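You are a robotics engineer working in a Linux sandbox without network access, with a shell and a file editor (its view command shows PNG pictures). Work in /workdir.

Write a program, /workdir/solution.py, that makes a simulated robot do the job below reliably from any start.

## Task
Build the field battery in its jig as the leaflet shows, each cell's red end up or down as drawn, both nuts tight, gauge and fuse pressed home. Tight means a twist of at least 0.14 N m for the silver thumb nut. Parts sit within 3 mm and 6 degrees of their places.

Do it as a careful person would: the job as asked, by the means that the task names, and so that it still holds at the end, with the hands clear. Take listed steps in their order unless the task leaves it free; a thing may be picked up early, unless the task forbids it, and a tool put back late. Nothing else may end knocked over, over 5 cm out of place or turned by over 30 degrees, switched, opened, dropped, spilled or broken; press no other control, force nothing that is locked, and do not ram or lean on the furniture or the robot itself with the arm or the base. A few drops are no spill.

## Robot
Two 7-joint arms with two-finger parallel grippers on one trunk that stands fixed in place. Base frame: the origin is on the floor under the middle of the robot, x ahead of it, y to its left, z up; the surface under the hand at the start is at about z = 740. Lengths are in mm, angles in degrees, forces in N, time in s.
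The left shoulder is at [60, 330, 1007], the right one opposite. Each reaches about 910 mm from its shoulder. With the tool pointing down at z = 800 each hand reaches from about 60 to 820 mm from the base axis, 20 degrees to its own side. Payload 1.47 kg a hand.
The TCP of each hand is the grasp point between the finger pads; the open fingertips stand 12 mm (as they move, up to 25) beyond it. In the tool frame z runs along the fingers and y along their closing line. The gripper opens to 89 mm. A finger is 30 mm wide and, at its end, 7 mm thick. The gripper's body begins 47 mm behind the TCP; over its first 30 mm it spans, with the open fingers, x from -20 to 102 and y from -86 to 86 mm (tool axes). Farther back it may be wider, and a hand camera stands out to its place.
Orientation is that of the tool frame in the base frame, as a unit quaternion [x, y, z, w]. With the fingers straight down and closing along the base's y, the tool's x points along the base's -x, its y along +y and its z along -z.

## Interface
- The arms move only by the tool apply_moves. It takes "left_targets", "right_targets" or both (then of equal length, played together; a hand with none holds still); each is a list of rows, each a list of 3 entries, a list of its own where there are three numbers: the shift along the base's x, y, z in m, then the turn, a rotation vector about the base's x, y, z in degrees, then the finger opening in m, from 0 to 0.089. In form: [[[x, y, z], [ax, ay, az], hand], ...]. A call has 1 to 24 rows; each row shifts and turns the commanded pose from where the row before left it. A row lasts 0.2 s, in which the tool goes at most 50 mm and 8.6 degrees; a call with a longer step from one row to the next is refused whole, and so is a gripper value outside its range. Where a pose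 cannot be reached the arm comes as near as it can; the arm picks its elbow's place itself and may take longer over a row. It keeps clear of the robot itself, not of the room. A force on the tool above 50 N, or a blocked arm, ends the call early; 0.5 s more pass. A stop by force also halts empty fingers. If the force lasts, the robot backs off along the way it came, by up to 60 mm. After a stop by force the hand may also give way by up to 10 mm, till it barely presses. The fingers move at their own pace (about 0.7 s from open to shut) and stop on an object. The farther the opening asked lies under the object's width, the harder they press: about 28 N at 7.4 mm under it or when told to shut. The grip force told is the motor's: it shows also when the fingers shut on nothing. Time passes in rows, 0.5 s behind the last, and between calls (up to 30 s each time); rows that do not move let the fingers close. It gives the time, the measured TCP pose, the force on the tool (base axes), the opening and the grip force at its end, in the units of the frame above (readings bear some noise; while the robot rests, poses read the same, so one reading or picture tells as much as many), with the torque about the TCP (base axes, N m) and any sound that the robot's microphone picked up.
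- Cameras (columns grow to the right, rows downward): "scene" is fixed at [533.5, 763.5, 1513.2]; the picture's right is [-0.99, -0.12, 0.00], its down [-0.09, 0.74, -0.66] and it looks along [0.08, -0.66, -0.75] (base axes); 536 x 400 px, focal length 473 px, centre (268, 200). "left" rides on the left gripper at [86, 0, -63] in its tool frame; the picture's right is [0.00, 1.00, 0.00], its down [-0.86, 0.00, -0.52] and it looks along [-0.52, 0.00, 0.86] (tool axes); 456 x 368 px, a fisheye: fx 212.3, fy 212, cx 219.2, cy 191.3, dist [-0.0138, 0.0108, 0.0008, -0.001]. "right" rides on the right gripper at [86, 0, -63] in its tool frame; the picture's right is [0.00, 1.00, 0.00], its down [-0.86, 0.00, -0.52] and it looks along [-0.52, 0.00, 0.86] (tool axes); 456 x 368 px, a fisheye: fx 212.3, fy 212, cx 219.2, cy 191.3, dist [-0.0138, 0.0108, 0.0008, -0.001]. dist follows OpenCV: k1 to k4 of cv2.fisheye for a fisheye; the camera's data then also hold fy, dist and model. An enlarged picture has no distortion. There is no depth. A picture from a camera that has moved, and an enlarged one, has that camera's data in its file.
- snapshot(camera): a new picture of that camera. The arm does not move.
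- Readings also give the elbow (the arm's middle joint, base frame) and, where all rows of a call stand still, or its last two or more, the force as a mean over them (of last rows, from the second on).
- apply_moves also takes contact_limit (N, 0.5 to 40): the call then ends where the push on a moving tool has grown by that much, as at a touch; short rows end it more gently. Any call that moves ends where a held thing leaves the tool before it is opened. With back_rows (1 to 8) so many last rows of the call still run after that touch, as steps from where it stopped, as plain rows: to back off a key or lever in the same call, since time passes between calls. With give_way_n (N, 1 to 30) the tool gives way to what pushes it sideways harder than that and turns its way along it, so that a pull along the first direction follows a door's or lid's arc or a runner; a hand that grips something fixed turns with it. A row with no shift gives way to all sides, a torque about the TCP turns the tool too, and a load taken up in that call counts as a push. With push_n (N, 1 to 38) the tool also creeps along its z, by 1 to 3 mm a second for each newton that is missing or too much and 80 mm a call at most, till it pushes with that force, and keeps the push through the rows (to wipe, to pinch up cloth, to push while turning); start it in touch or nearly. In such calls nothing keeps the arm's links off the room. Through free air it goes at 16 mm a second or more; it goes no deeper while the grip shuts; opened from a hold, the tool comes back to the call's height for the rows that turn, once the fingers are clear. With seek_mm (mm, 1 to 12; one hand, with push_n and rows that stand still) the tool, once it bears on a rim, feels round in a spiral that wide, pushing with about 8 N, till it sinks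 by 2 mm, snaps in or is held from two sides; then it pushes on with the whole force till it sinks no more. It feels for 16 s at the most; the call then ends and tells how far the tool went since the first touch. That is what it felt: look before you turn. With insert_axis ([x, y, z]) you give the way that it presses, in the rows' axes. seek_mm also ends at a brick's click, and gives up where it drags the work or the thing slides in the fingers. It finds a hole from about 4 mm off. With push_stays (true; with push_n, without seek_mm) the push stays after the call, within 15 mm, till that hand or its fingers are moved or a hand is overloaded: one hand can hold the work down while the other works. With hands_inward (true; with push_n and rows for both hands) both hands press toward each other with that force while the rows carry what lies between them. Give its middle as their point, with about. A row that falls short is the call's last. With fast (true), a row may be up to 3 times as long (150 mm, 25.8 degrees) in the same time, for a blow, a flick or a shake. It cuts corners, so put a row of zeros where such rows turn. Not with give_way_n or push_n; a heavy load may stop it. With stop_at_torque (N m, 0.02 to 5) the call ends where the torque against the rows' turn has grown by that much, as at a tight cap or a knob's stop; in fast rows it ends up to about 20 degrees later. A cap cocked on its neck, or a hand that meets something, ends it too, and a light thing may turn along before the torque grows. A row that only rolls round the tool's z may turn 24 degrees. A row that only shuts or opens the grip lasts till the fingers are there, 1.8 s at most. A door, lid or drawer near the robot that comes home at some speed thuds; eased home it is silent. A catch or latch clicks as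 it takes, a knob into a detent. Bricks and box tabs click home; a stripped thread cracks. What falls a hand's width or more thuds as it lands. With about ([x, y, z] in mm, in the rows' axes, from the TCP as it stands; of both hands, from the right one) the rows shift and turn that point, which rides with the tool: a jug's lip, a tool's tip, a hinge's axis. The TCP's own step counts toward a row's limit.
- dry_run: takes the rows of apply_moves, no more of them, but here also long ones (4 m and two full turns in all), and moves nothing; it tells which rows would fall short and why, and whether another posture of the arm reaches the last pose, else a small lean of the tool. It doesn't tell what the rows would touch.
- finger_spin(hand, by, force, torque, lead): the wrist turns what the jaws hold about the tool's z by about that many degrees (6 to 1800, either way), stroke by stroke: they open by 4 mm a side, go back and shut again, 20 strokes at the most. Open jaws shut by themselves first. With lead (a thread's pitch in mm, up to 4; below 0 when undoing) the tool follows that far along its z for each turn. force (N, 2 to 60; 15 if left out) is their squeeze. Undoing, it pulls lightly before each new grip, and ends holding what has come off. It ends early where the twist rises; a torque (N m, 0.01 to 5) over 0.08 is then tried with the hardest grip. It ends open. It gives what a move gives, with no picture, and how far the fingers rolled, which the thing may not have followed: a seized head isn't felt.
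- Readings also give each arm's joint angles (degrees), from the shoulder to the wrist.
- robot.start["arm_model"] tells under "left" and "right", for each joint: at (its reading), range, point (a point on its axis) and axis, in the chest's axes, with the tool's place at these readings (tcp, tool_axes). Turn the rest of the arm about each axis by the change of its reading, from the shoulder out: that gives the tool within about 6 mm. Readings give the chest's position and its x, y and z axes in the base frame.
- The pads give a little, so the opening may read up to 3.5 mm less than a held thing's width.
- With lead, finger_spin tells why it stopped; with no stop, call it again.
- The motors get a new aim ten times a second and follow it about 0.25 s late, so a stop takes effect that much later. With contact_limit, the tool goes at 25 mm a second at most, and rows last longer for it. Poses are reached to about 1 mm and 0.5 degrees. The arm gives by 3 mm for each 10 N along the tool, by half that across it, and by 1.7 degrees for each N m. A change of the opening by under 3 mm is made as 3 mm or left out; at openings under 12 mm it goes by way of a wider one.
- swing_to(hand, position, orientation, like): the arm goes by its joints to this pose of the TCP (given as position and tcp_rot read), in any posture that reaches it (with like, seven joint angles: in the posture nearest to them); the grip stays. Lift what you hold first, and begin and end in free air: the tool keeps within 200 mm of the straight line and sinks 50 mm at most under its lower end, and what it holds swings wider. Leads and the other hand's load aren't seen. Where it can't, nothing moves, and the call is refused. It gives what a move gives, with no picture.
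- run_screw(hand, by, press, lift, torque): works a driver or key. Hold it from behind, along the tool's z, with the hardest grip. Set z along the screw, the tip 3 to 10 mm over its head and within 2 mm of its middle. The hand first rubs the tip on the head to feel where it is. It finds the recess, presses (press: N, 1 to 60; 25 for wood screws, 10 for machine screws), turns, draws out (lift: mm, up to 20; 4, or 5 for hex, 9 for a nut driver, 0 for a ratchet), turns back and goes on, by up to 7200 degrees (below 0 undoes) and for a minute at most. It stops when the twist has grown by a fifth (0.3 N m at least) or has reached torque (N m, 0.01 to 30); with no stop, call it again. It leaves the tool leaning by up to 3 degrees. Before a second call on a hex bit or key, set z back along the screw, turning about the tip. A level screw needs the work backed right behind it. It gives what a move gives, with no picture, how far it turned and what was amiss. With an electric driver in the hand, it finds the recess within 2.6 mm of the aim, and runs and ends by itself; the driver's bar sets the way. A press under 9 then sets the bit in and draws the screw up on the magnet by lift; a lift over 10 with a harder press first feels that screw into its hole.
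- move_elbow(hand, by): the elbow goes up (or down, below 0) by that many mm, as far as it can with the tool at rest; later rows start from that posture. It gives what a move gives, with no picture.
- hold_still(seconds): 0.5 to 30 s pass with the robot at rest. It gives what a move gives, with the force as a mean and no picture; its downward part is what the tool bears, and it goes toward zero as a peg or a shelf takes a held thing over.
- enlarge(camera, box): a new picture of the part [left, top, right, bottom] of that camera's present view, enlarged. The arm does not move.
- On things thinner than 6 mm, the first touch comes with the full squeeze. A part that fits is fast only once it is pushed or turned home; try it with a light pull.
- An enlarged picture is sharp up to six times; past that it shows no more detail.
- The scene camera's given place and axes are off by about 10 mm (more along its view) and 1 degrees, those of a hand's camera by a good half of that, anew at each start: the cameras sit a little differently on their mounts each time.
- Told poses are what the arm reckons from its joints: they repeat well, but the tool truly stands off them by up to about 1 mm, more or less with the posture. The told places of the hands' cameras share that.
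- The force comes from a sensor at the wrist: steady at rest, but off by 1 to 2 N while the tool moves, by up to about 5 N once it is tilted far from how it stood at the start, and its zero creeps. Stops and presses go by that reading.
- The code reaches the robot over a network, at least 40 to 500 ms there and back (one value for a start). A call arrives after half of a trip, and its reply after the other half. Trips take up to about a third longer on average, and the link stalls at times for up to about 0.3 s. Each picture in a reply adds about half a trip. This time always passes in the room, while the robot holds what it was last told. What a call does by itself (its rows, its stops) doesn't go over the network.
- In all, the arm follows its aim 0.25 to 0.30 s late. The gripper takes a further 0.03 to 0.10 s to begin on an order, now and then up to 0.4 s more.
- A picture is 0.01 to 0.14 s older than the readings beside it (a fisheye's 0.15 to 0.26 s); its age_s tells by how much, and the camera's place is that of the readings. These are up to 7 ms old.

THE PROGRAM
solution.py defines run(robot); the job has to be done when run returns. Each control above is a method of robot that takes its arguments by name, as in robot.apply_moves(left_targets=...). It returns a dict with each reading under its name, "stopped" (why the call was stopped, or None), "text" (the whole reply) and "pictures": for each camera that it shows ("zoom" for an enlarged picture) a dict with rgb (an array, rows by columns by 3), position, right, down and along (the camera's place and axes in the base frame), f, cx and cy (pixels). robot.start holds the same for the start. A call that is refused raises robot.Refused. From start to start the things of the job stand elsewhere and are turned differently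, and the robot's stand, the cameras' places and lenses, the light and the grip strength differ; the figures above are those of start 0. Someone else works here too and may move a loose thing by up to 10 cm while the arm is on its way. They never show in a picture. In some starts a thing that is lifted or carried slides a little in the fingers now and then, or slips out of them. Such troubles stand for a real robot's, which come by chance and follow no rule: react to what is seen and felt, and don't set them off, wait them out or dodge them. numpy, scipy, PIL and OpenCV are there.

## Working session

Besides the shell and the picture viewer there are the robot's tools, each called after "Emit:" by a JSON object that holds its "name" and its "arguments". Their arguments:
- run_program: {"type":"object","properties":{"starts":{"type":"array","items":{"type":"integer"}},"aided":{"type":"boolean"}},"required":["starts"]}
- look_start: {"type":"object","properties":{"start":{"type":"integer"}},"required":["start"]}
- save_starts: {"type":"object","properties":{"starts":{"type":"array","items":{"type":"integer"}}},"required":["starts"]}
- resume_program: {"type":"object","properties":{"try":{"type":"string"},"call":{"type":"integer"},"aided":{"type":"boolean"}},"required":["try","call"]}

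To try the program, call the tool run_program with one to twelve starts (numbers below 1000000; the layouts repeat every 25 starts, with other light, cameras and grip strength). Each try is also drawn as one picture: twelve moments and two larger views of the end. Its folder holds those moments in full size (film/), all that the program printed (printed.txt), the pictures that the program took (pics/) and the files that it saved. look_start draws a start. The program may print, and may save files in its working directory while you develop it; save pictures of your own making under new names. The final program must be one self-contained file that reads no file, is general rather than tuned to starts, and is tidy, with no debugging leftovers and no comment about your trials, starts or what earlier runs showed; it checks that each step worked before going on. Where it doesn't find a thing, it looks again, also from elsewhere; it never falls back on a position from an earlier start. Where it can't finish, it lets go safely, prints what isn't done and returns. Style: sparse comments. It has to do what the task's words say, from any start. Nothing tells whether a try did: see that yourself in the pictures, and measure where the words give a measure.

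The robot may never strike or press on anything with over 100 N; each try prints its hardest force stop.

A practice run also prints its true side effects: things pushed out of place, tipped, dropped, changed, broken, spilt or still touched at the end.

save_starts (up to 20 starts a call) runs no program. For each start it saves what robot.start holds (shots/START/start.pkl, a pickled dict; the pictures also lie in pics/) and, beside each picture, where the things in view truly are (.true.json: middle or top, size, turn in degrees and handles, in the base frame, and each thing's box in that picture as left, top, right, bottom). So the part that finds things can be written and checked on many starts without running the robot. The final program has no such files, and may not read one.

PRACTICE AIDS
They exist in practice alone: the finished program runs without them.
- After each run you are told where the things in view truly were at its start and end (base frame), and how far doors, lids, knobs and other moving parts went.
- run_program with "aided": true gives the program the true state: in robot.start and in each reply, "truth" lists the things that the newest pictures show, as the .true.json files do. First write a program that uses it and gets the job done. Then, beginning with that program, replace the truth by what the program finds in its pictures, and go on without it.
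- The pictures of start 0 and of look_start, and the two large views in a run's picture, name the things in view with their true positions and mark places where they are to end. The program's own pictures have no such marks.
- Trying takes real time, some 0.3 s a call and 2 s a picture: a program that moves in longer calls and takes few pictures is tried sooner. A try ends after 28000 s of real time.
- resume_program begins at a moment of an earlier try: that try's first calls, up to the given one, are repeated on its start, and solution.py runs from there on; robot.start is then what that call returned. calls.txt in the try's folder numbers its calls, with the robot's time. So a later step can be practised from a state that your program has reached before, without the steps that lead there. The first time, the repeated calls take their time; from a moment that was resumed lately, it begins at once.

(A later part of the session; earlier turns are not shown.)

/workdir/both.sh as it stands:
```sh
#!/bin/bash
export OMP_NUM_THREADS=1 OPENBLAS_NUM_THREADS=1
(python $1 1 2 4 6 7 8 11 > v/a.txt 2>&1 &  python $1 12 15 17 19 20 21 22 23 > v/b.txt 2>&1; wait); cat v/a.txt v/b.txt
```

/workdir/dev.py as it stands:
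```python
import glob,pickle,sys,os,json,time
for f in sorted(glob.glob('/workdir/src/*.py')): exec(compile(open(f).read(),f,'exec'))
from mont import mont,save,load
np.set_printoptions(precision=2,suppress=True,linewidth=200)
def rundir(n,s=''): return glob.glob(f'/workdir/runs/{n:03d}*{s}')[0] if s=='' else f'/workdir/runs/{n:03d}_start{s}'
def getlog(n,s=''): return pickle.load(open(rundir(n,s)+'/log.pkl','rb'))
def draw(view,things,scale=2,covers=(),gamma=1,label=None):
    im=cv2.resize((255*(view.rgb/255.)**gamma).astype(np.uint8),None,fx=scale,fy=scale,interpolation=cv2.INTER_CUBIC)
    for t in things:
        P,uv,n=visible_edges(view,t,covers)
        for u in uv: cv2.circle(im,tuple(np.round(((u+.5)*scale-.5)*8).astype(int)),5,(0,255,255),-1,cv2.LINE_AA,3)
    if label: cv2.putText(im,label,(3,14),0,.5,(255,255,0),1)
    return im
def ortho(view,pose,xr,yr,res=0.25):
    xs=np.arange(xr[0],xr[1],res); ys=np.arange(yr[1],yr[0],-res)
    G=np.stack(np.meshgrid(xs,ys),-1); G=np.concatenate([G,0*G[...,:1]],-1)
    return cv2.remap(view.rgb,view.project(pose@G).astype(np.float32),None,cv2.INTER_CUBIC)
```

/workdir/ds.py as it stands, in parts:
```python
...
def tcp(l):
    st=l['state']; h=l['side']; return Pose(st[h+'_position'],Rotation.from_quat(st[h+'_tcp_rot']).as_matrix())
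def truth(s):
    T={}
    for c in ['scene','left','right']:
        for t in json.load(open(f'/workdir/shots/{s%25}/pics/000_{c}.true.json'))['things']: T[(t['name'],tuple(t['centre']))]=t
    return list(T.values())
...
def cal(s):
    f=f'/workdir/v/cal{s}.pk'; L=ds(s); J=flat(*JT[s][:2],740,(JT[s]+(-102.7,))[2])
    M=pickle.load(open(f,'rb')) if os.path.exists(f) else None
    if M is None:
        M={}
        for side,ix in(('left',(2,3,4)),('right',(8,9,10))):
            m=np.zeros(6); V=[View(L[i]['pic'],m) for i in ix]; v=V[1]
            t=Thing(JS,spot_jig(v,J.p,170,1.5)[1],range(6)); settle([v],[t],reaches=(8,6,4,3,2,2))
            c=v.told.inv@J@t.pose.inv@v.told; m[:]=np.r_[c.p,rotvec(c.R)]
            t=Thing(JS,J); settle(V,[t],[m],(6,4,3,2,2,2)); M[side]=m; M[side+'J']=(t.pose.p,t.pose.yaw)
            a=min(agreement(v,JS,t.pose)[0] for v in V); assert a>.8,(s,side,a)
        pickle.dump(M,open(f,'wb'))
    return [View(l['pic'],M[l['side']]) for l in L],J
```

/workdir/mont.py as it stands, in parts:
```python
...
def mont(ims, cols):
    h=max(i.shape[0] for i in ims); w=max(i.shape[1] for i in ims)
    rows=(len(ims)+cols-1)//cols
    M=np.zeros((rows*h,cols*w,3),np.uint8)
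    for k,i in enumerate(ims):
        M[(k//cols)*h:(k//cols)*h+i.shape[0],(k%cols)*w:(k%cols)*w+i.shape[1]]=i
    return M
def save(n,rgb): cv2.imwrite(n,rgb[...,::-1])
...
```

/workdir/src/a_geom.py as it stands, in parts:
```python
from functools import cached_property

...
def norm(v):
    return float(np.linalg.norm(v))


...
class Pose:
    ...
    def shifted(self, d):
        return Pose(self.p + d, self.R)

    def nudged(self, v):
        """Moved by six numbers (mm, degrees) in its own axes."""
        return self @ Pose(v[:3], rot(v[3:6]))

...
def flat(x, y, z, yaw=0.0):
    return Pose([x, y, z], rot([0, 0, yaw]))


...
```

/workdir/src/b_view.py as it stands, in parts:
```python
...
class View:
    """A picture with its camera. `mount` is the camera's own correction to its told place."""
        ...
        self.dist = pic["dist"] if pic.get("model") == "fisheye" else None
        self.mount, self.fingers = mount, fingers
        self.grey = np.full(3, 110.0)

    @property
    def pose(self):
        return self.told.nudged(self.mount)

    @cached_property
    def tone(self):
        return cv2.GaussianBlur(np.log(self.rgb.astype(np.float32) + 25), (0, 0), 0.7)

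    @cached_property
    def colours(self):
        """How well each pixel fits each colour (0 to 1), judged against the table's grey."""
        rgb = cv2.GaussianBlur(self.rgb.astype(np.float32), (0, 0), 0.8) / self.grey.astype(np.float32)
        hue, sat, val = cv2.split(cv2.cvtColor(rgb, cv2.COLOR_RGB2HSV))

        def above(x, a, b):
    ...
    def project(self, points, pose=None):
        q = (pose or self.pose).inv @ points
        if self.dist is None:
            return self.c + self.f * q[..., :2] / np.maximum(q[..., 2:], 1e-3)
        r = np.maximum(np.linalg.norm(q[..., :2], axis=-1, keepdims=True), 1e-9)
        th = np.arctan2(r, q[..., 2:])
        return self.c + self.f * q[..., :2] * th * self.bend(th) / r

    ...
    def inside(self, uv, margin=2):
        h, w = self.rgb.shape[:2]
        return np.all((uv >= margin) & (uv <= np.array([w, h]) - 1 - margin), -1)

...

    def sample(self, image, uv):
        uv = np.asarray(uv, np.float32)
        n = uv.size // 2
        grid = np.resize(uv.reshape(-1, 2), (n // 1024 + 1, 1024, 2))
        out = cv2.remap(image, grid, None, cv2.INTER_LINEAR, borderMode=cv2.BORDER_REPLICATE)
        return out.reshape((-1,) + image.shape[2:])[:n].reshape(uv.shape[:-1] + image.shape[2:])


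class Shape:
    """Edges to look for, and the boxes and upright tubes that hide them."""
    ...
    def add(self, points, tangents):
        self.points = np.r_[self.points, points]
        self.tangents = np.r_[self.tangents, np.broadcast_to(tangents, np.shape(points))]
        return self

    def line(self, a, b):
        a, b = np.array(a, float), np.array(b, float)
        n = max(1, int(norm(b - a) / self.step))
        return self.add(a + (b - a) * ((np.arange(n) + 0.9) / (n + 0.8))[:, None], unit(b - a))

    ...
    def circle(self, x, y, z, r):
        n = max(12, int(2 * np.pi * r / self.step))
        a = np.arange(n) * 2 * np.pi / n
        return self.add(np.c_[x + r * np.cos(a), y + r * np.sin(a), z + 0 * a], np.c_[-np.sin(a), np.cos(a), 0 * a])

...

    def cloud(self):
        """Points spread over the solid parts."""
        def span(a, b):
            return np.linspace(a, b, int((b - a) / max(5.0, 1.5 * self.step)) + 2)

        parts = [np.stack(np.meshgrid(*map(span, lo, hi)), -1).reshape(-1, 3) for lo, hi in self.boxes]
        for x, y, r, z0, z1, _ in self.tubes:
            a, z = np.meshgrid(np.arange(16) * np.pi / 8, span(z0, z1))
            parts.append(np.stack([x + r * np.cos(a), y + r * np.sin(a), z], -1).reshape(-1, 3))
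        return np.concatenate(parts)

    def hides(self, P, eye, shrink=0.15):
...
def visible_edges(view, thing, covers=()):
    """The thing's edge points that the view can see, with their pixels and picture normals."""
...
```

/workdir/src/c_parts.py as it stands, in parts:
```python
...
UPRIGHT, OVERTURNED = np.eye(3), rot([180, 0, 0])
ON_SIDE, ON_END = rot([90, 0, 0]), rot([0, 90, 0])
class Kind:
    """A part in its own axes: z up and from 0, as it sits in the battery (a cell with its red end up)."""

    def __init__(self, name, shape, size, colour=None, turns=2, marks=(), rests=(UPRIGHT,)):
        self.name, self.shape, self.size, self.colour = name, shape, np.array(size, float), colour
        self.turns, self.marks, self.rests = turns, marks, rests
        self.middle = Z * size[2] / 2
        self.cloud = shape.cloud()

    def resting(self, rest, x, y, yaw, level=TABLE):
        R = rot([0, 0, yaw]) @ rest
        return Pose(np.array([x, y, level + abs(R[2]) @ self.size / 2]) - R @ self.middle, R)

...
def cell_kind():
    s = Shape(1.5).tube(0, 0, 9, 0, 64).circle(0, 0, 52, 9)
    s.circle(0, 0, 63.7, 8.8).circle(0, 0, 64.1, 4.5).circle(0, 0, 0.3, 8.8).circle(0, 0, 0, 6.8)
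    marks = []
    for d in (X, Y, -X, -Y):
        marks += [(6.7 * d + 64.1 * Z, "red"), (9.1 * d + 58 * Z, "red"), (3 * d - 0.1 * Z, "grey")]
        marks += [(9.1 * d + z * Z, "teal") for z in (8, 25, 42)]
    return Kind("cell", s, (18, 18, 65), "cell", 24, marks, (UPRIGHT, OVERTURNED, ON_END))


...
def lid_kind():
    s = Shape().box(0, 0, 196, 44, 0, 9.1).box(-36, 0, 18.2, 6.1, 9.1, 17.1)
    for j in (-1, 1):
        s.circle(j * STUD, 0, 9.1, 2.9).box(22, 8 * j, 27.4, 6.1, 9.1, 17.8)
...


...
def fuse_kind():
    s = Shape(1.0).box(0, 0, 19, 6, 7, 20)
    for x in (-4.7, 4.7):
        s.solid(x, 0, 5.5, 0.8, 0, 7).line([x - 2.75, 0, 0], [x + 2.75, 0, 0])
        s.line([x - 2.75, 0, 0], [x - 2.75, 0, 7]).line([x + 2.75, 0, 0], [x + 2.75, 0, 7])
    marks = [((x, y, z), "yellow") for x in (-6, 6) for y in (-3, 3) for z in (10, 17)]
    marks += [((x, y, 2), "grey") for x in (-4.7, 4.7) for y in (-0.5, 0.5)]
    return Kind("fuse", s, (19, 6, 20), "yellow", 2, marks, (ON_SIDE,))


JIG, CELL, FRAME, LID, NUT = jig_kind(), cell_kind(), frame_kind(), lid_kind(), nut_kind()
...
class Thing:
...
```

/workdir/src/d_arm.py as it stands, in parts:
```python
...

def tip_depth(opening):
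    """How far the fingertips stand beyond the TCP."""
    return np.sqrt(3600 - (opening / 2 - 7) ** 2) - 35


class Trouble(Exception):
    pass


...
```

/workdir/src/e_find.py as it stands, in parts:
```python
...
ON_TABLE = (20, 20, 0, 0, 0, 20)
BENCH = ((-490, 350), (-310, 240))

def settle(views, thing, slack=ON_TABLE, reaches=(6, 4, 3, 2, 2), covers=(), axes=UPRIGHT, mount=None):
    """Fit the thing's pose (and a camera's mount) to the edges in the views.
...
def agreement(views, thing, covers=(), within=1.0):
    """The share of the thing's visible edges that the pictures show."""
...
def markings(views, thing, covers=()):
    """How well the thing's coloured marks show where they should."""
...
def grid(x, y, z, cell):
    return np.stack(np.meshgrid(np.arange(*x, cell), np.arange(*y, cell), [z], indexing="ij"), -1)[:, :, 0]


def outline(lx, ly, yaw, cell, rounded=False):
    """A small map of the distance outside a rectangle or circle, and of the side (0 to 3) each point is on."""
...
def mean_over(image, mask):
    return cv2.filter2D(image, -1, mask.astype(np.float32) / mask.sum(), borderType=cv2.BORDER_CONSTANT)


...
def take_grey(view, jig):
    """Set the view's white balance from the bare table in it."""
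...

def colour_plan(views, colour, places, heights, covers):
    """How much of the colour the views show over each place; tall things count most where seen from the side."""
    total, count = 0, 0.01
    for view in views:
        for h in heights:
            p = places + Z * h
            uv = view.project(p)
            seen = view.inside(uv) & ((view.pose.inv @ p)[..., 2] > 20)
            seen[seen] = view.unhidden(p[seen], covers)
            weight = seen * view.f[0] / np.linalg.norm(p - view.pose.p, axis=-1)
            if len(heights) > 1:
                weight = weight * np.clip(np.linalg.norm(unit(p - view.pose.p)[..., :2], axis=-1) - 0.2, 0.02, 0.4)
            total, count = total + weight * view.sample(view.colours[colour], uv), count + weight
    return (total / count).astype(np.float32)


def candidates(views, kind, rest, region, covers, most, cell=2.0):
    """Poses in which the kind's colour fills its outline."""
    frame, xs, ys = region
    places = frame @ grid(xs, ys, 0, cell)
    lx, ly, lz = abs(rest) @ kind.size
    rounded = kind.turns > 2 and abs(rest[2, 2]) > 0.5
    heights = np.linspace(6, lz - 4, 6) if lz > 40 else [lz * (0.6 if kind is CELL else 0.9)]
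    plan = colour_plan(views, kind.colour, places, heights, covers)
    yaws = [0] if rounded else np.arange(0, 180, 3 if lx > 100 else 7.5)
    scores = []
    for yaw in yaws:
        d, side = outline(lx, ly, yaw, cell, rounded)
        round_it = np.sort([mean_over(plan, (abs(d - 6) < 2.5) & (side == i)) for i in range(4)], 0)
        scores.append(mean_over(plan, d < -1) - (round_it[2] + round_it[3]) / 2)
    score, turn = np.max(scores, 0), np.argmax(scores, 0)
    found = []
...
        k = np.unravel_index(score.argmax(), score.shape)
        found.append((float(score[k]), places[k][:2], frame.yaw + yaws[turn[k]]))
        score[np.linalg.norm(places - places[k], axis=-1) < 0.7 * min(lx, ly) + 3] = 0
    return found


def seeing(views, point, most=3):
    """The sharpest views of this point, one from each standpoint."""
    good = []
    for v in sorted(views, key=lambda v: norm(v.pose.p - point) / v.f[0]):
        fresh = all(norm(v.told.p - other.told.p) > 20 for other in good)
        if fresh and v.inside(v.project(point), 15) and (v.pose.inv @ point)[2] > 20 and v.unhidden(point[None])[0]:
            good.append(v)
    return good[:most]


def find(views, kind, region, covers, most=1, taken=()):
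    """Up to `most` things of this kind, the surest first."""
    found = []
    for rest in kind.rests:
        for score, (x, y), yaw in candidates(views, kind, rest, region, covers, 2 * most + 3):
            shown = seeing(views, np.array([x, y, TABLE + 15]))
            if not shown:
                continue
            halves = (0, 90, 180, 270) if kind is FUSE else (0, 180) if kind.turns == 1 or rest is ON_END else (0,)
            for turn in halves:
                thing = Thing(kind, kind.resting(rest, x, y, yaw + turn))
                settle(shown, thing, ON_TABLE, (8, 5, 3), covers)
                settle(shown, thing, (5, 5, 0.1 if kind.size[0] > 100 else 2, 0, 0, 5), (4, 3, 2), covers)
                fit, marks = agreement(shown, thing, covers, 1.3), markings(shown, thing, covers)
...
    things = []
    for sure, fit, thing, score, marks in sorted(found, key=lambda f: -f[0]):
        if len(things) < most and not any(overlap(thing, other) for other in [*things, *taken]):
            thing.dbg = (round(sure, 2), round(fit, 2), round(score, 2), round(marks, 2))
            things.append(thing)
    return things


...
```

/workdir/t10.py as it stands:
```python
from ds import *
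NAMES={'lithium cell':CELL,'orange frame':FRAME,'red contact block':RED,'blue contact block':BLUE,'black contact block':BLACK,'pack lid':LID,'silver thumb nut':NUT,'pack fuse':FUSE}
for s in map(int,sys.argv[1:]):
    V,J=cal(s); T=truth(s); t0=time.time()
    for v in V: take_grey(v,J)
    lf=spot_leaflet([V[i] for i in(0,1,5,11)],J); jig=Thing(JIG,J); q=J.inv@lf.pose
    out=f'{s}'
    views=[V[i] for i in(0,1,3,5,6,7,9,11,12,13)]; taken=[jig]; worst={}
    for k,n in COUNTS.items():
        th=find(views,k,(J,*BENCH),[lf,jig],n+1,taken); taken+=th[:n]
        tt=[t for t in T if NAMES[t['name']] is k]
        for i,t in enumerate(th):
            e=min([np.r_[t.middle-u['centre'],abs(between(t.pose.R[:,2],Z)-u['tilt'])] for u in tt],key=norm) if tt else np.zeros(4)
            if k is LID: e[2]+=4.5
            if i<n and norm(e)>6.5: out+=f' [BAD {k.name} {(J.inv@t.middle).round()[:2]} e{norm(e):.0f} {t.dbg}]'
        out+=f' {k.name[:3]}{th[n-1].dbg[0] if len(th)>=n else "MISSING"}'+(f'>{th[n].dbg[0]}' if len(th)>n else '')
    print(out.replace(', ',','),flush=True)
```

View /workdir/v/z.png

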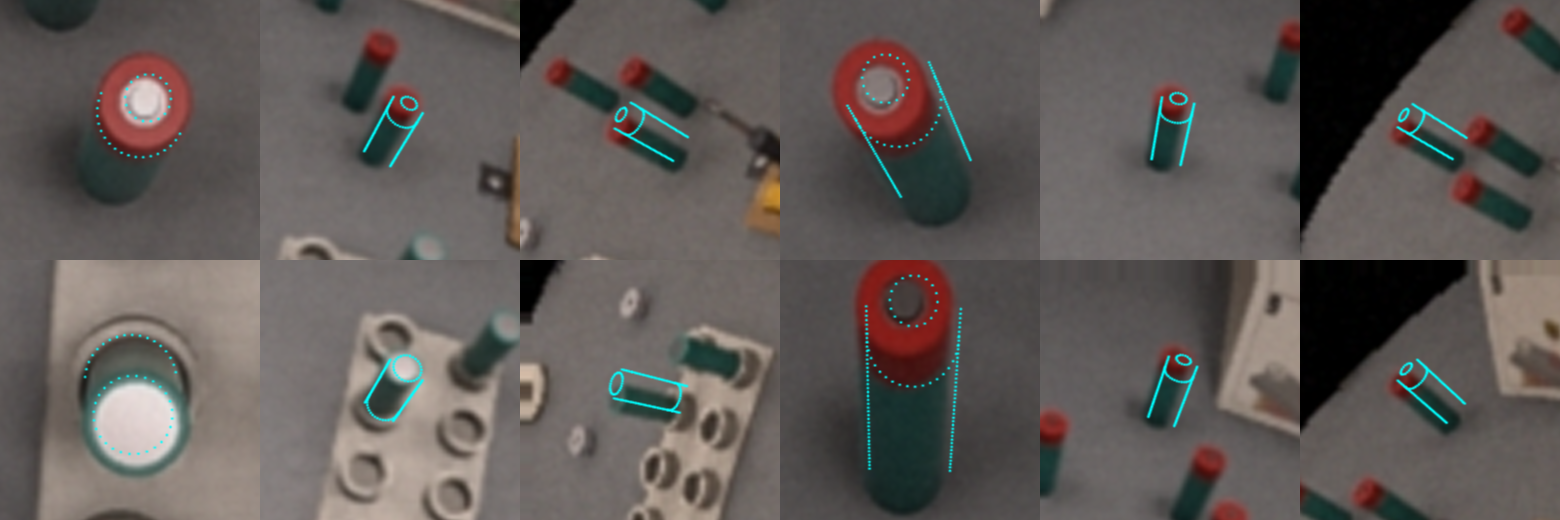

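```bash
cd /workdir
cat > sub.py <<'EOF'
A,B,P,D,E,F,G='src/a_geom.py src/b_view.py src/c_parts.py src/d_arm.py src/e_find.py src/f_plan.py src/g_job.py'.split()
def sub(f,a,b):
    s=open(f).read(); assert s.count(a)==1,(f,s.count(a),a); open(f,'w').write(s.replace(a,b))
def cut(f,a,b,new):
    "replace from the start of a up to the start of b"
    s=open(f).read(); i=s.index(a); j=s.index(b,i+1) if b else len(s); open(f,'w').write(s[:i]+new+s[j:])
EOF
python - <<'EOF'
from sub import *
sub(P,"circle(0, 0, 63.7, 8.8)","circle(0, 0, 63.9, 8.8)"); sub(P,"circle(0, 0, 0.3, 8.8)","circle(0, 0, 0.1, 8.8)")
sub(B,'''    def sample(self, image, uv):''','''    def uncovered(self, covers):
        """A map that is 0 where the covers or the fingers fill the picture."""
        free = np.ones(self.rgb.shape[:2], np.uint8)
        for cover in [*covers, *self.fingers]:
            for solid in cover.kind.shape.solids:
                points = cover.pose @ solid
                points = points[(self.pose.inv @ points)[:, 2] > 15]
                if len(points) > 2:
                    cv2.fillConvexPoly(free, cv2.convexHull(self.project(points).clip(-9999, 9999).astype(np.int32)), 0)
        return free

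    def sample(self, image, uv):''')
sub(B,'''    def cloud(self):
        """Points spread over the solid parts."""''','''    @cached_property
    def solids(self):
        """Points spread over each solid part."""''')
sub(B,"        return np.concatenate(parts)\n","        return parts\n")
sub(P,"self.cloud = shape.cloud()","self.cloud = np.concatenate(shape.solids)")
sub(P,'''marks=(), rests=(UPRIGHT,)):''','''marks=(), rests=(UPRIGHT,), patch=None):''')
sub(P,'''        self.cloud =''','''        self.patch = np.array(patch or (self.middle, size), float)
        self.cloud =''')
sub(P,'''    return Kind("lid", s, (196, 44, 9.1), "black", 1, [((x, y, 17.2), "red") for x in (-42, -36, -30) for y in (-2, 2)])''','''    marks = [((x, y, 17.2), "red") for x in (-42, -36, -30) for y in (-2, 2)]
    return Kind("lid", s, (196, 44, 9.1), "red", 1, marks, patch=((-36, 0, 13), (19, 9, 8)))''')
sub(P,'''marks, (ON_SIDE,))''','''marks, (ON_SIDE,), ((0, 0, 13.5), (19, 6, 13)))''')
cut(E,"def colour_plan(","def seeing(",'''def colour_plan(views, colour, places, heights, covers):
    """How much of the colour shows over each place; tall things count most where seen from the side."""
    total, count = 0, 1e-6
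    for view in views:
        free = view.uncovered(covers)
        for h in heights:
            p = places + Z * h
            uv, ray = view.project(p), p - view.pose.p
            weight = view.inside(uv) * view.sample(free, uv) * (ray @ view.pose.R[:, 2] > 20)
            distance = np.linalg.norm(ray, axis=-1)
            if len(heights) > 1:
                weight = weight * (view.f[0] / distance) ** 2 * np.clip(np.hypot(*ray.T[:2]).T / distance - 0.25, 0.01, 0.3)
            else:
                weight = weight * (view.f[0] * ray[..., 2] / distance ** 2) ** 4
            total, count = total + weight * view.sample(view.colours[colour], uv), count + weight
    return np.where(count > 2e-6, total / count, 0.35 * (colour == "black")).astype(np.float32)


def candidates(views, kind, rest, region, covers, most, cell=2.0):
    """Poses in which the kind's colour fills the outline of its coloured patch, with scores."""
    frame, xs, ys = region
    places = frame @ grid(xs, ys, 0, cell)
    lx, ly, lz = abs(rest) @ kind.patch[1]
    level = (kind.resting(rest, 0, 0, 0, 0) @ kind.patch[0])[2]
    rounded = kind.turns > 2 and abs(rest[2, 2]) > 0.5
    plan = colour_plan(views, kind.colour, places, np.linspace(6, lz - 4, 6) if lz > 40 else [level + 0.3 * lz], covers)
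    yaws, scores = [0] if rounded else np.arange(0, 180, 4 if lx > 100 else 10), []
    for yaw in yaws:
        d, side = outline(lx, ly, yaw, cell, rounded)
        round_it = np.sort([mean_over(plan, (abs(d - 6) < 2.5) & (side == i)) for i in range(4)], 0)
        scores.append(mean_over(plan, d < -1) - (round_it[2] + round_it[3]) / 2)
    score, turn = np.max(scores, 0), np.argmax(scores, 0)
    found = []
    while len(found) < most and score.max() > 0.04:
        k = np.unravel_index(score.argmax(), score.shape)
        pose = kind.resting(rest, 0, 0, frame.yaw + yaws[turn[k]])
        found.append((float(score[k]), pose.shifted((places[k] - pose @ kind.patch[0]) * [1, 1, 0])))
        score[np.linalg.norm(places - places[k], axis=-1) < 0.7 * min(lx, ly) + 3] = 0
    return found


def sweep(view, thing, turns, span, covers=()):
    """Turn and shift the thing over the table to where its edges are strongest."""
    pivot, start, best = Pose(thing.pose @ thing.kind.patch[0]), thing.pose, (-1, thing.pose)
    step = max(1.5 * norm(view.pose.p - pivot.p) / view.f[0], span / 7)
    shifts = grid((-span, span + 0.01), (-span, span + 0.01), 0, step).reshape(-1, 1, 3)
    for turn in turns:
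        thing.pose = pivot.nudged([0, 0, 0, 0, 0, turn]) @ pivot.inv @ start
        P, _, normal = visible_edges(view, thing, covers)
        if len(P) > 5:
            some = slice(None, None, len(P) // 150 + 1)
            uv, across = view.project(thing.pose @ P[some] + shifts), normal[some] * step * view.f[0] / norm(view.pose.p - pivot.p)
            change = view.sample(view.tone, uv + across) - view.sample(view.tone, uv - across)
            strength = np.sqrt(np.minimum(np.linalg.norm(change, axis=-1), 0.5)).mean(1)
            if strength.max() > best[0]:
                best = (strength.max(), thing.pose.shifted(shifts[strength.argmax(), 0]))
    thing.pose = best[1]
    return thing


''')
cut(E,"def find(","    things = []",'''def find(views, kind, region, covers, most=1, taken=()):
    """Up to `most` things of this kind, the surest first."""
    found = []
    for rest in kind.rests:
        for score, pose in candidates(views, kind, rest, region, covers, 2 * most + 4):
            shown = seeing(views, pose @ kind.middle)
            if not shown:
                continue
            rounded = kind.turns > 2 and rest is not ON_END
            turns = [0] if rounded else np.arange(-24, 25, 1.5) if kind is LID else np.arange(-10, 11, 2.5)
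            for half in (0, 180) if kind.turns == 1 or abs(rest[2, 2]) < 0.5 else (0,):
                thing = sweep(shown[0], Thing(kind, pose), np.add(turns, half), 7 if kind is CELL else 4, covers)
                settle(shown[:1], thing, (5, 5, 0.3 if kind.size[0] > 100 else 1.5, 0, 0, 5), (4, 3, 2), covers)
                fit, marks = agreement(shown[:1], thing, covers, 1.3), markings(shown[:2], thing, covers)
                found.append((fit + score + 0.5 * marks, fit, thing, score, marks))
''')
sub(E,"BENCH = ((-490, 350), (-310, 240))","BENCH = ((-490, 350), (-300, 240))")
EOF
cat >> src/c_parts.py <<'EOF'


def tip_depth(opening):
    """How far the fingertips stand beyond the TCP."""
    return np.sqrt(3600 - (opening / 2 - 7) ** 2) - 35


@cache
def hand_kind(opening):
    """The gripper, its camera and the wrist as boxes in the tool's axes."""
    s, w, t = Shape(5.0), opening / 2, tip_depth(opening)
    for j in (-1, 1):
        s.solid(0, j * (w + 3.5), 32, 7, t - 40, t).solid(0, j * (w + 10), 18, 7, t - 46, t - 6)
        s.solid(0, j * (w + 13), 28, 14, t - 56, t - 38).solid(0, j * (w + 24), 28, 22, t - 64, t - 47)
        s.solid(0, j * (w + 32), 28, 28, t - 84, t - 57)
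    s.solid(0, 0, 52, 104, -70, -44).solid(0, 0, 74, 108, -150, -70).solid(-44, 0, 28, 60, -120, -80)
    s.solid(94, 0, 40, 44, -92, -58).solid(60, 0, 60, 24, -135, -85).solid(0, 0, 92, 92, -290, -150)
    return Kind("hand", s, (0, 0, 0))
EOF
python - <<'EOF'
from sub import *
sub(A,"import cached_property","import cache, cached_property")
cut(D,"def tip_depth","class Trouble","")
sub('ds.py',"return [View(l['pic'],M[l['side']]) for l in L],J","return [View(l['pic'],M[l['side']],[Thing(hand_kind(89),tcp(l))]) for l in L],J")
EOF
time ./both.sh t10.py
```

```text
1 [BAD frame [ -35. -124.] e35 (1.28,0.67,0.36,0.5)] fra1.28>0.78 lid2.2>1.41 blu2.47 red1.95>0.96 gau1.66>0.35 fus2.27 cel1.18>1.15 [BAD black block [ 136. -296.] e138 (0.88,0.56,0.33,0.0)] bla0.88>0.88 nut1.88>1.14
2 fra1.54>0.82 lid2.26>1.29 blu2.44 red1.96>0.86 gau2.14>1.04 fus2.38>0.75 [BAD cell [-247.   98.] e10 (1.6,0.94,0.43,0.48)] [BAD cell [-205. -275.] e9 (1.56,0.92,0.41,0.45)] [BAD cell [-218.   18.] e9 (1.54,0.93,0.38,0.46)] [BAD cell [-203.  -19.] e8 (1.53,0.91,0.42,0.4)] [BAD cell [-305.   11.] e11 (1.5,0.93,0.4,0.34)] [BAD cell [-184. -112.] e9 (1.45,0.88,0.37,0.4)] [BAD cell [-231. -154.] e11 (1.32,0.87,0.29,0.33)] cel1.32>1.15 bla1.34>0.84 [BAD nut [-333.  -97.] e11 (1.76,0.84,0.92,0.0)] [BAD nut [119.   0.] e465 (1.43,0.67,0.69,0.14)] nut1.43>1.41
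4 fra1.63>0.79 lid2.07>1.23 blu2.45 red2.12>0.75 gau1.38>0.69 [BAD fuse [ 253. -104.] e8 (1.87,0.93,0.73,0.41)] fus1.87 cel1.1>0.73 [BAD black block [331. 202.] e429 (0.95,0.57,0.36,0.04)] bla0.95>0.94 nut1.73>1.24
6 fraMISSING lidMISSING bluMISSING redMISSING gauMISSING fusMISSING celMISSING blaMISSING nutMISSING
7 fraMISSING lidMISSING bluMISSING redMISSING gauMISSING fusMISSING celMISSING blaMISSING nutMISSING
8 fraMISSING lidMISSING bluMISSING redMISSING gauMISSING fusMISSING celMISSING blaMISSING nutMISSING
11 fra1.66>0.84 lid2.18>1.66 blu2.41 red2.23>0.99 gau2.05>0.4 fus2.37 [BAD cell [-254.  -26.] e12 (1.58,0.88,0.49,0.43)] [BAD cell [-170. -271.] e11 (1.56,0.8,0.51,0.52)] [BAD cell [-171. -109.] e12 (1.39,0.89,0.41,0.18)] [BAD cell [-358.  -94.] e139 (1.38,0.93,0.35,0.21)] cel1.38>1.32 [BAD black block [-198. -287.] e475 (1.01,0.61,0.4,0.0)] bla1.01>0.92 nut1.72>1.38
12 fraMISSING lidMISSING bluMISSING redMISSING gauMISSING fusMISSING celMISSING blaMISSING nutMISSING
15 fraMISSING lidMISSING bluMISSING redMISSING gauMISSING fusMISSING celMISSING blaMISSING nutMISSING
17 fra1.56>0.82 lid2.29>1.52 blu2.47 red2.19>0.76 gau2.18>0.3 fus2.34 [BAD cell [-209.  -18.] e7 (1.41,0.9,0.3,0.41)] [BAD cell [-234.  -67.] e14 (1.24,0.86,0.3,0.14)] cel1.24>1.14 [BAD black block [ 295. -296.] e274 (0.82,0.49,0.33,0.0)] bla0.82>0.78 nut1.88>1.41
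19 fraMISSING lidMISSING bluMISSING redMISSING gauMISSING fusMISSING celMISSING blaMISSING nutMISSING
20 fraMISSING lidMISSING bluMISSING redMISSING gauMISSING fusMISSING celMISSING blaMISSING nutMISSING
21 fraMISSING lidMISSING bluMISSING redMISSING gauMISSING fusMISSING celMISSING blaMISSING nutMISSING
22 fra1.68>0.86 lid2.33>1.32 blu2.47 red2.27>0.96 gau2.04>0.99 fus1.36 cel1.1>0.89 [BAD black block [-235. -294.] e447 (0.84,0.48,0.36,0.0)] bla0.84>0.75 nut1.91>1.27
23 fraMISSING lidMISSING bluMISSING redMISSING gauMISSING fusMISSING celMISSING blaMISSING nutMISSING
real	1m44.705s
user	3m22.910s
sys	0m0.733s
```

```bash
cd /workdir && python - <<'EOF'
from sub import *
sub(P,"def hand_kind(opening):","def hand_kind(opening, whole=True):")
sub(P,'''    s.solid(0, 0, 52, 104, -70, -44).solid(0, 0, 74, 108, -150, -70).solid(-44, 0, 28, 60, -120, -80)
    s.solid(94, 0, 40, 44, -92, -58).solid(60, 0, 60, 24, -135, -85).solid(0, 0, 92, 92, -290, -150)
''','''    s.solid(0, 0, 52, 104, -70, -44)
    if whole:
        s.solid(0, 0, 74, 108, -150, -70).solid(-44, 0, 28, 60, -120, -80).solid(0, 0, 92, 92, -290, -150)
        s.solid(94, 0, 40, 44, -92, -58).solid(60, 0, 60, 24, -135, -85)
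''')
sub(P,'"""The gripper, its camera and the wrist as boxes in the tool\'s axes."""','"""The gripper (if whole, with its camera and the wrist) as boxes in the tool\'s axes."""')
sub('ds.py',"hand_kind(89)","hand_kind(89,False)")
EOF
time ./both.sh t10.py
```

```text
1 [BAD frame [ -36. -126.] e37 (1.3,0.69,0.36,0.5)] fra1.3>0.85 lid2.38>1.41 blu2.46 red2.22>0.96 gau1.63>0.49 fus2.44 [BAD cell [-190.  -96.] e14 (1.15,0.71,0.16,0.55)] cel1.15>1.12 [BAD black block [ 215. -295.] e113 (0.97,0.58,0.39,0.0)] bla0.97>0.82 nut1.88>1.37
2 fra1.58>0.83 lid2.42>1.26 blu2.44 red1.96>0.85 gau2.14>1.04 fus2.38>0.75 [BAD cell [-228. -148.] e7 (1.01,0.72,0.11,0.37)] cel1.01>0.86 bla1.34>0.84 nut1.88>1.27
4 fra1.63>0.79 lid2.36>1.23 blu2.47 red2.12>0.75 gau1.59>0.49 fus2.01 cel1.1>0.73 [BAD black block [333. 205.] e433 (0.98,0.61,0.36,0.0)] bla0.98>0.77 nut1.73>1.2
6 fra1.57>0.81 lid2.41>1.28 blu2.45 red2.27>0.78 gau2.07 fus2.2>0.83 cel1.03>0.91 [BAD black block [-462. -301.] e771 (0.97,0.6,0.37,0.0)] bla0.97>0.89 nut1.91>1.31
7 fra1.69>0.92 lid2.31>1.38 blu2.47 red2.33>0.75 gau1.6>0.41 fus2.24 cel1.2>0.85 [BAD black block [  40. -301.] e179 (0.85,0.53,0.33,0.0)] bla0.85>0.79 nut2.03>1.41
8 [BAD frame [  34. -121.] e35 (1.34,0.69,0.41,0.5)] fra1.34>1.01 lid2.4>1.33 blu2.48 red2.28>1.02 gau2.13>1.05 fus1.37 cel1.16>0.92 bla1.33>0.94 nut2.0>1.31
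11 fra1.67>0.83 lid2.38>1.66 blu2.41 red2.23>0.78 gau2.05>0.4 fus2.37 [BAD cell [-178. -105.] e7 (1.22,0.68,0.41,0.27)] cel1.22>1.01 [BAD black block [-203. -294.] e482 (0.9,0.5,0.4,0.0)] bla0.9>0.87 nut1.79>1.31
12 fra1.7>0.77 lid2.21>1.29 blu2.29 red2.22>0.85 gau2.09 fus2.39 [BAD cell [-450. -196.] e195 (1.09,0.82,0.1,0.33)] cel1.09>1.06 [BAD black block [-129. -293.] e386 (0.88,0.43,0.45,0.0)] bla0.88>0.88 nut2.0>1.36
15 fra1.6>0.77 lid2.36>1.32 blu2.46 red2.19>0.89 gau2.01 fus2.36 cel1.05>0.91 [BAD black block [-153. -292.] e381 (0.87,0.44,0.43,0.0)] bla0.87>0.73 nut2.01>1.33
17 fra1.57>0.79 lid2.15>1.52 blu2.47 red2.19>0.76 gau2.18>0.3 fus2.34 [BAD cell [-248.  -66.] e7 (1.08,0.61,0.3,0.33)] cel1.08>1.02 [BAD black block [ 295. -296.] e274 (0.82,0.49,0.33,0.0)] bla0.82>0.78 nut1.88>1.33
19 fra1.57>0.81 lid2.39>1.19 blu2.42 red2.17>0.81 gau1.84>0.42 fus1.99 cel1.08>0.86 [BAD black block [-465. -301.] e889 (0.93,0.59,0.32,0.02)] bla0.93>0.84 nut1.91>1.39
20 fra1.61>0.78 lid2.43>1.34 blu2.48 red2.27>0.9 gau2.13 fus2.06 cel1.14>1.07 bla1.38>0.78 nut2.02>1.33
21 fra1.64>0.89 lid2.35>1.41 blu2.41 red2.14>0.9 gau2.13>1.26 fus2.37 cel1.18>1.01 bla1.33>0.99 nut1.9>1.39
22 fra1.68>0.86 lid2.33>1.32 blu2.47 red2.27>0.96 gau2.04>0.99 fus1.36 cel1.1>0.89 [BAD black block [-235. -294.] e447 (0.84,0.48,0.36,0.0)] bla0.84>0.75 nut1.91>1.27
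23 fra1.69>0.78 lid2.31>1.52 blu2.32 red2.23>0.73 gau2.04>1.0 fus2.25>0.84 cel1.21>1.01 [BAD black block [333. 204.] e371 (0.91,0.6,0.31,0.0)] bla0.91>0.77 nut1.92>1.26
real	2m17.076s
user	4m15.692s
sys	0m0.553s
```

```bash
cd /workdir && cat > t11.py <<'EOF'
from ds import *
ims=[]
for s in (1,4,6,7,11,12,15,17,19,22,23,20):
    V,J=cal(s); T=truth(s)
    for v in V: take_grey(v,J)
    views=[V[i] for i in(0,1,3,5,6,7,9,11,12,13)]
    t=[t for t in T if 'black' in t['name']][0]; sh=seeing(views,np.array(t['centre']))
    v=sh[0]; u=v.project(np.array(t['centre']))
    c=lambda im: cv2.resize(cv2.getRectSubPix(im,(110,110),tuple(map(float,u))),None,fx=1.5,fy=1.5)
    ims.append(np.r_[c(v.rgb),c((255*np.dstack([v.colours['bright'],v.colours['black'],v.uncovered([])*.5])).astype(np.uint8))])
save('v/z.png',mont(ims,6))
EOF
python t11.py
```

```text
(no output)
```

View /workdir/v/z.png

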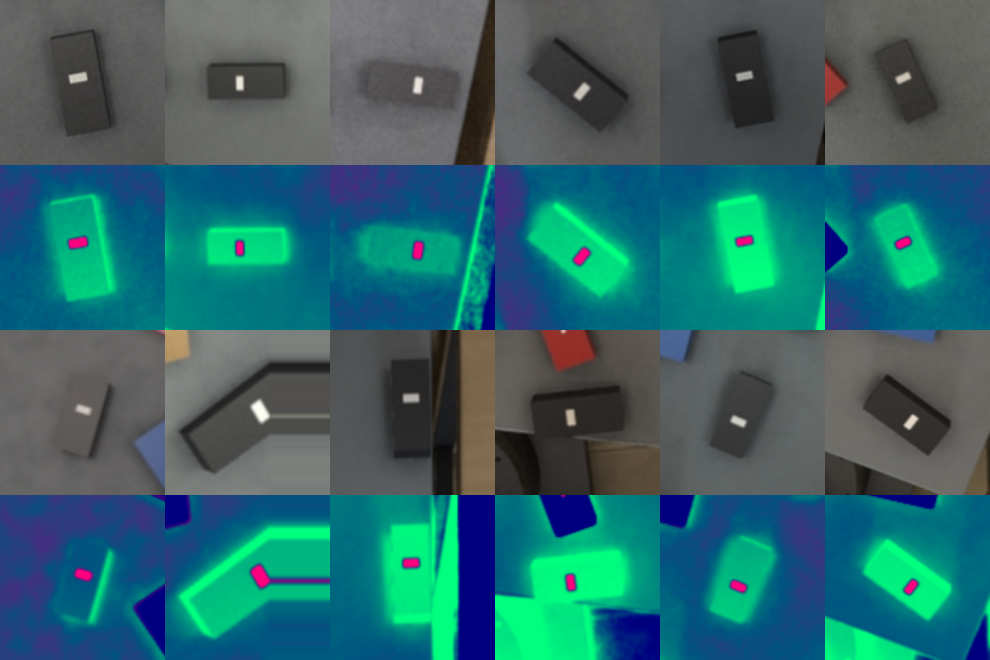

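```bash
cd /workdir && cat > t11.py <<'EOF'
from ds import *
def gridded(v,P,xr,yr,res=.4):
    o=ortho(v,P,xr,yr,res)
    for x in range(xr[0],xr[1],20): cv2.line(o,(int((x-xr[0])/res),0),(int((x-xr[0])/res),900),(0,255,255) if x==0 else (90,140,200),1)
    for y in range(yr[0],yr[1],20): cv2.line(o,(0,int((yr[1]-y)/res)),(900,int((yr[1]-y)/res)),(0,255,255) if y==0 else (90,140,200),1)
    return o
V,J=cal(11)
ims=[gridded(V[6],J@flat(-205,-168,6),(-60,60),(-100,100)),gridded(V[6],J@flat(-205,-168,21),(-60,60),(-100,100)),gridded(V[12],J@flat(215,-28,4),(-60,60),(-100,100)),gridded(V[13],J@flat(215,-28,12),(-60,60),(-100,100))]
save('v/z.png',mont(ims,4))
EOF
python t11.py
```

```text
(no output)
```

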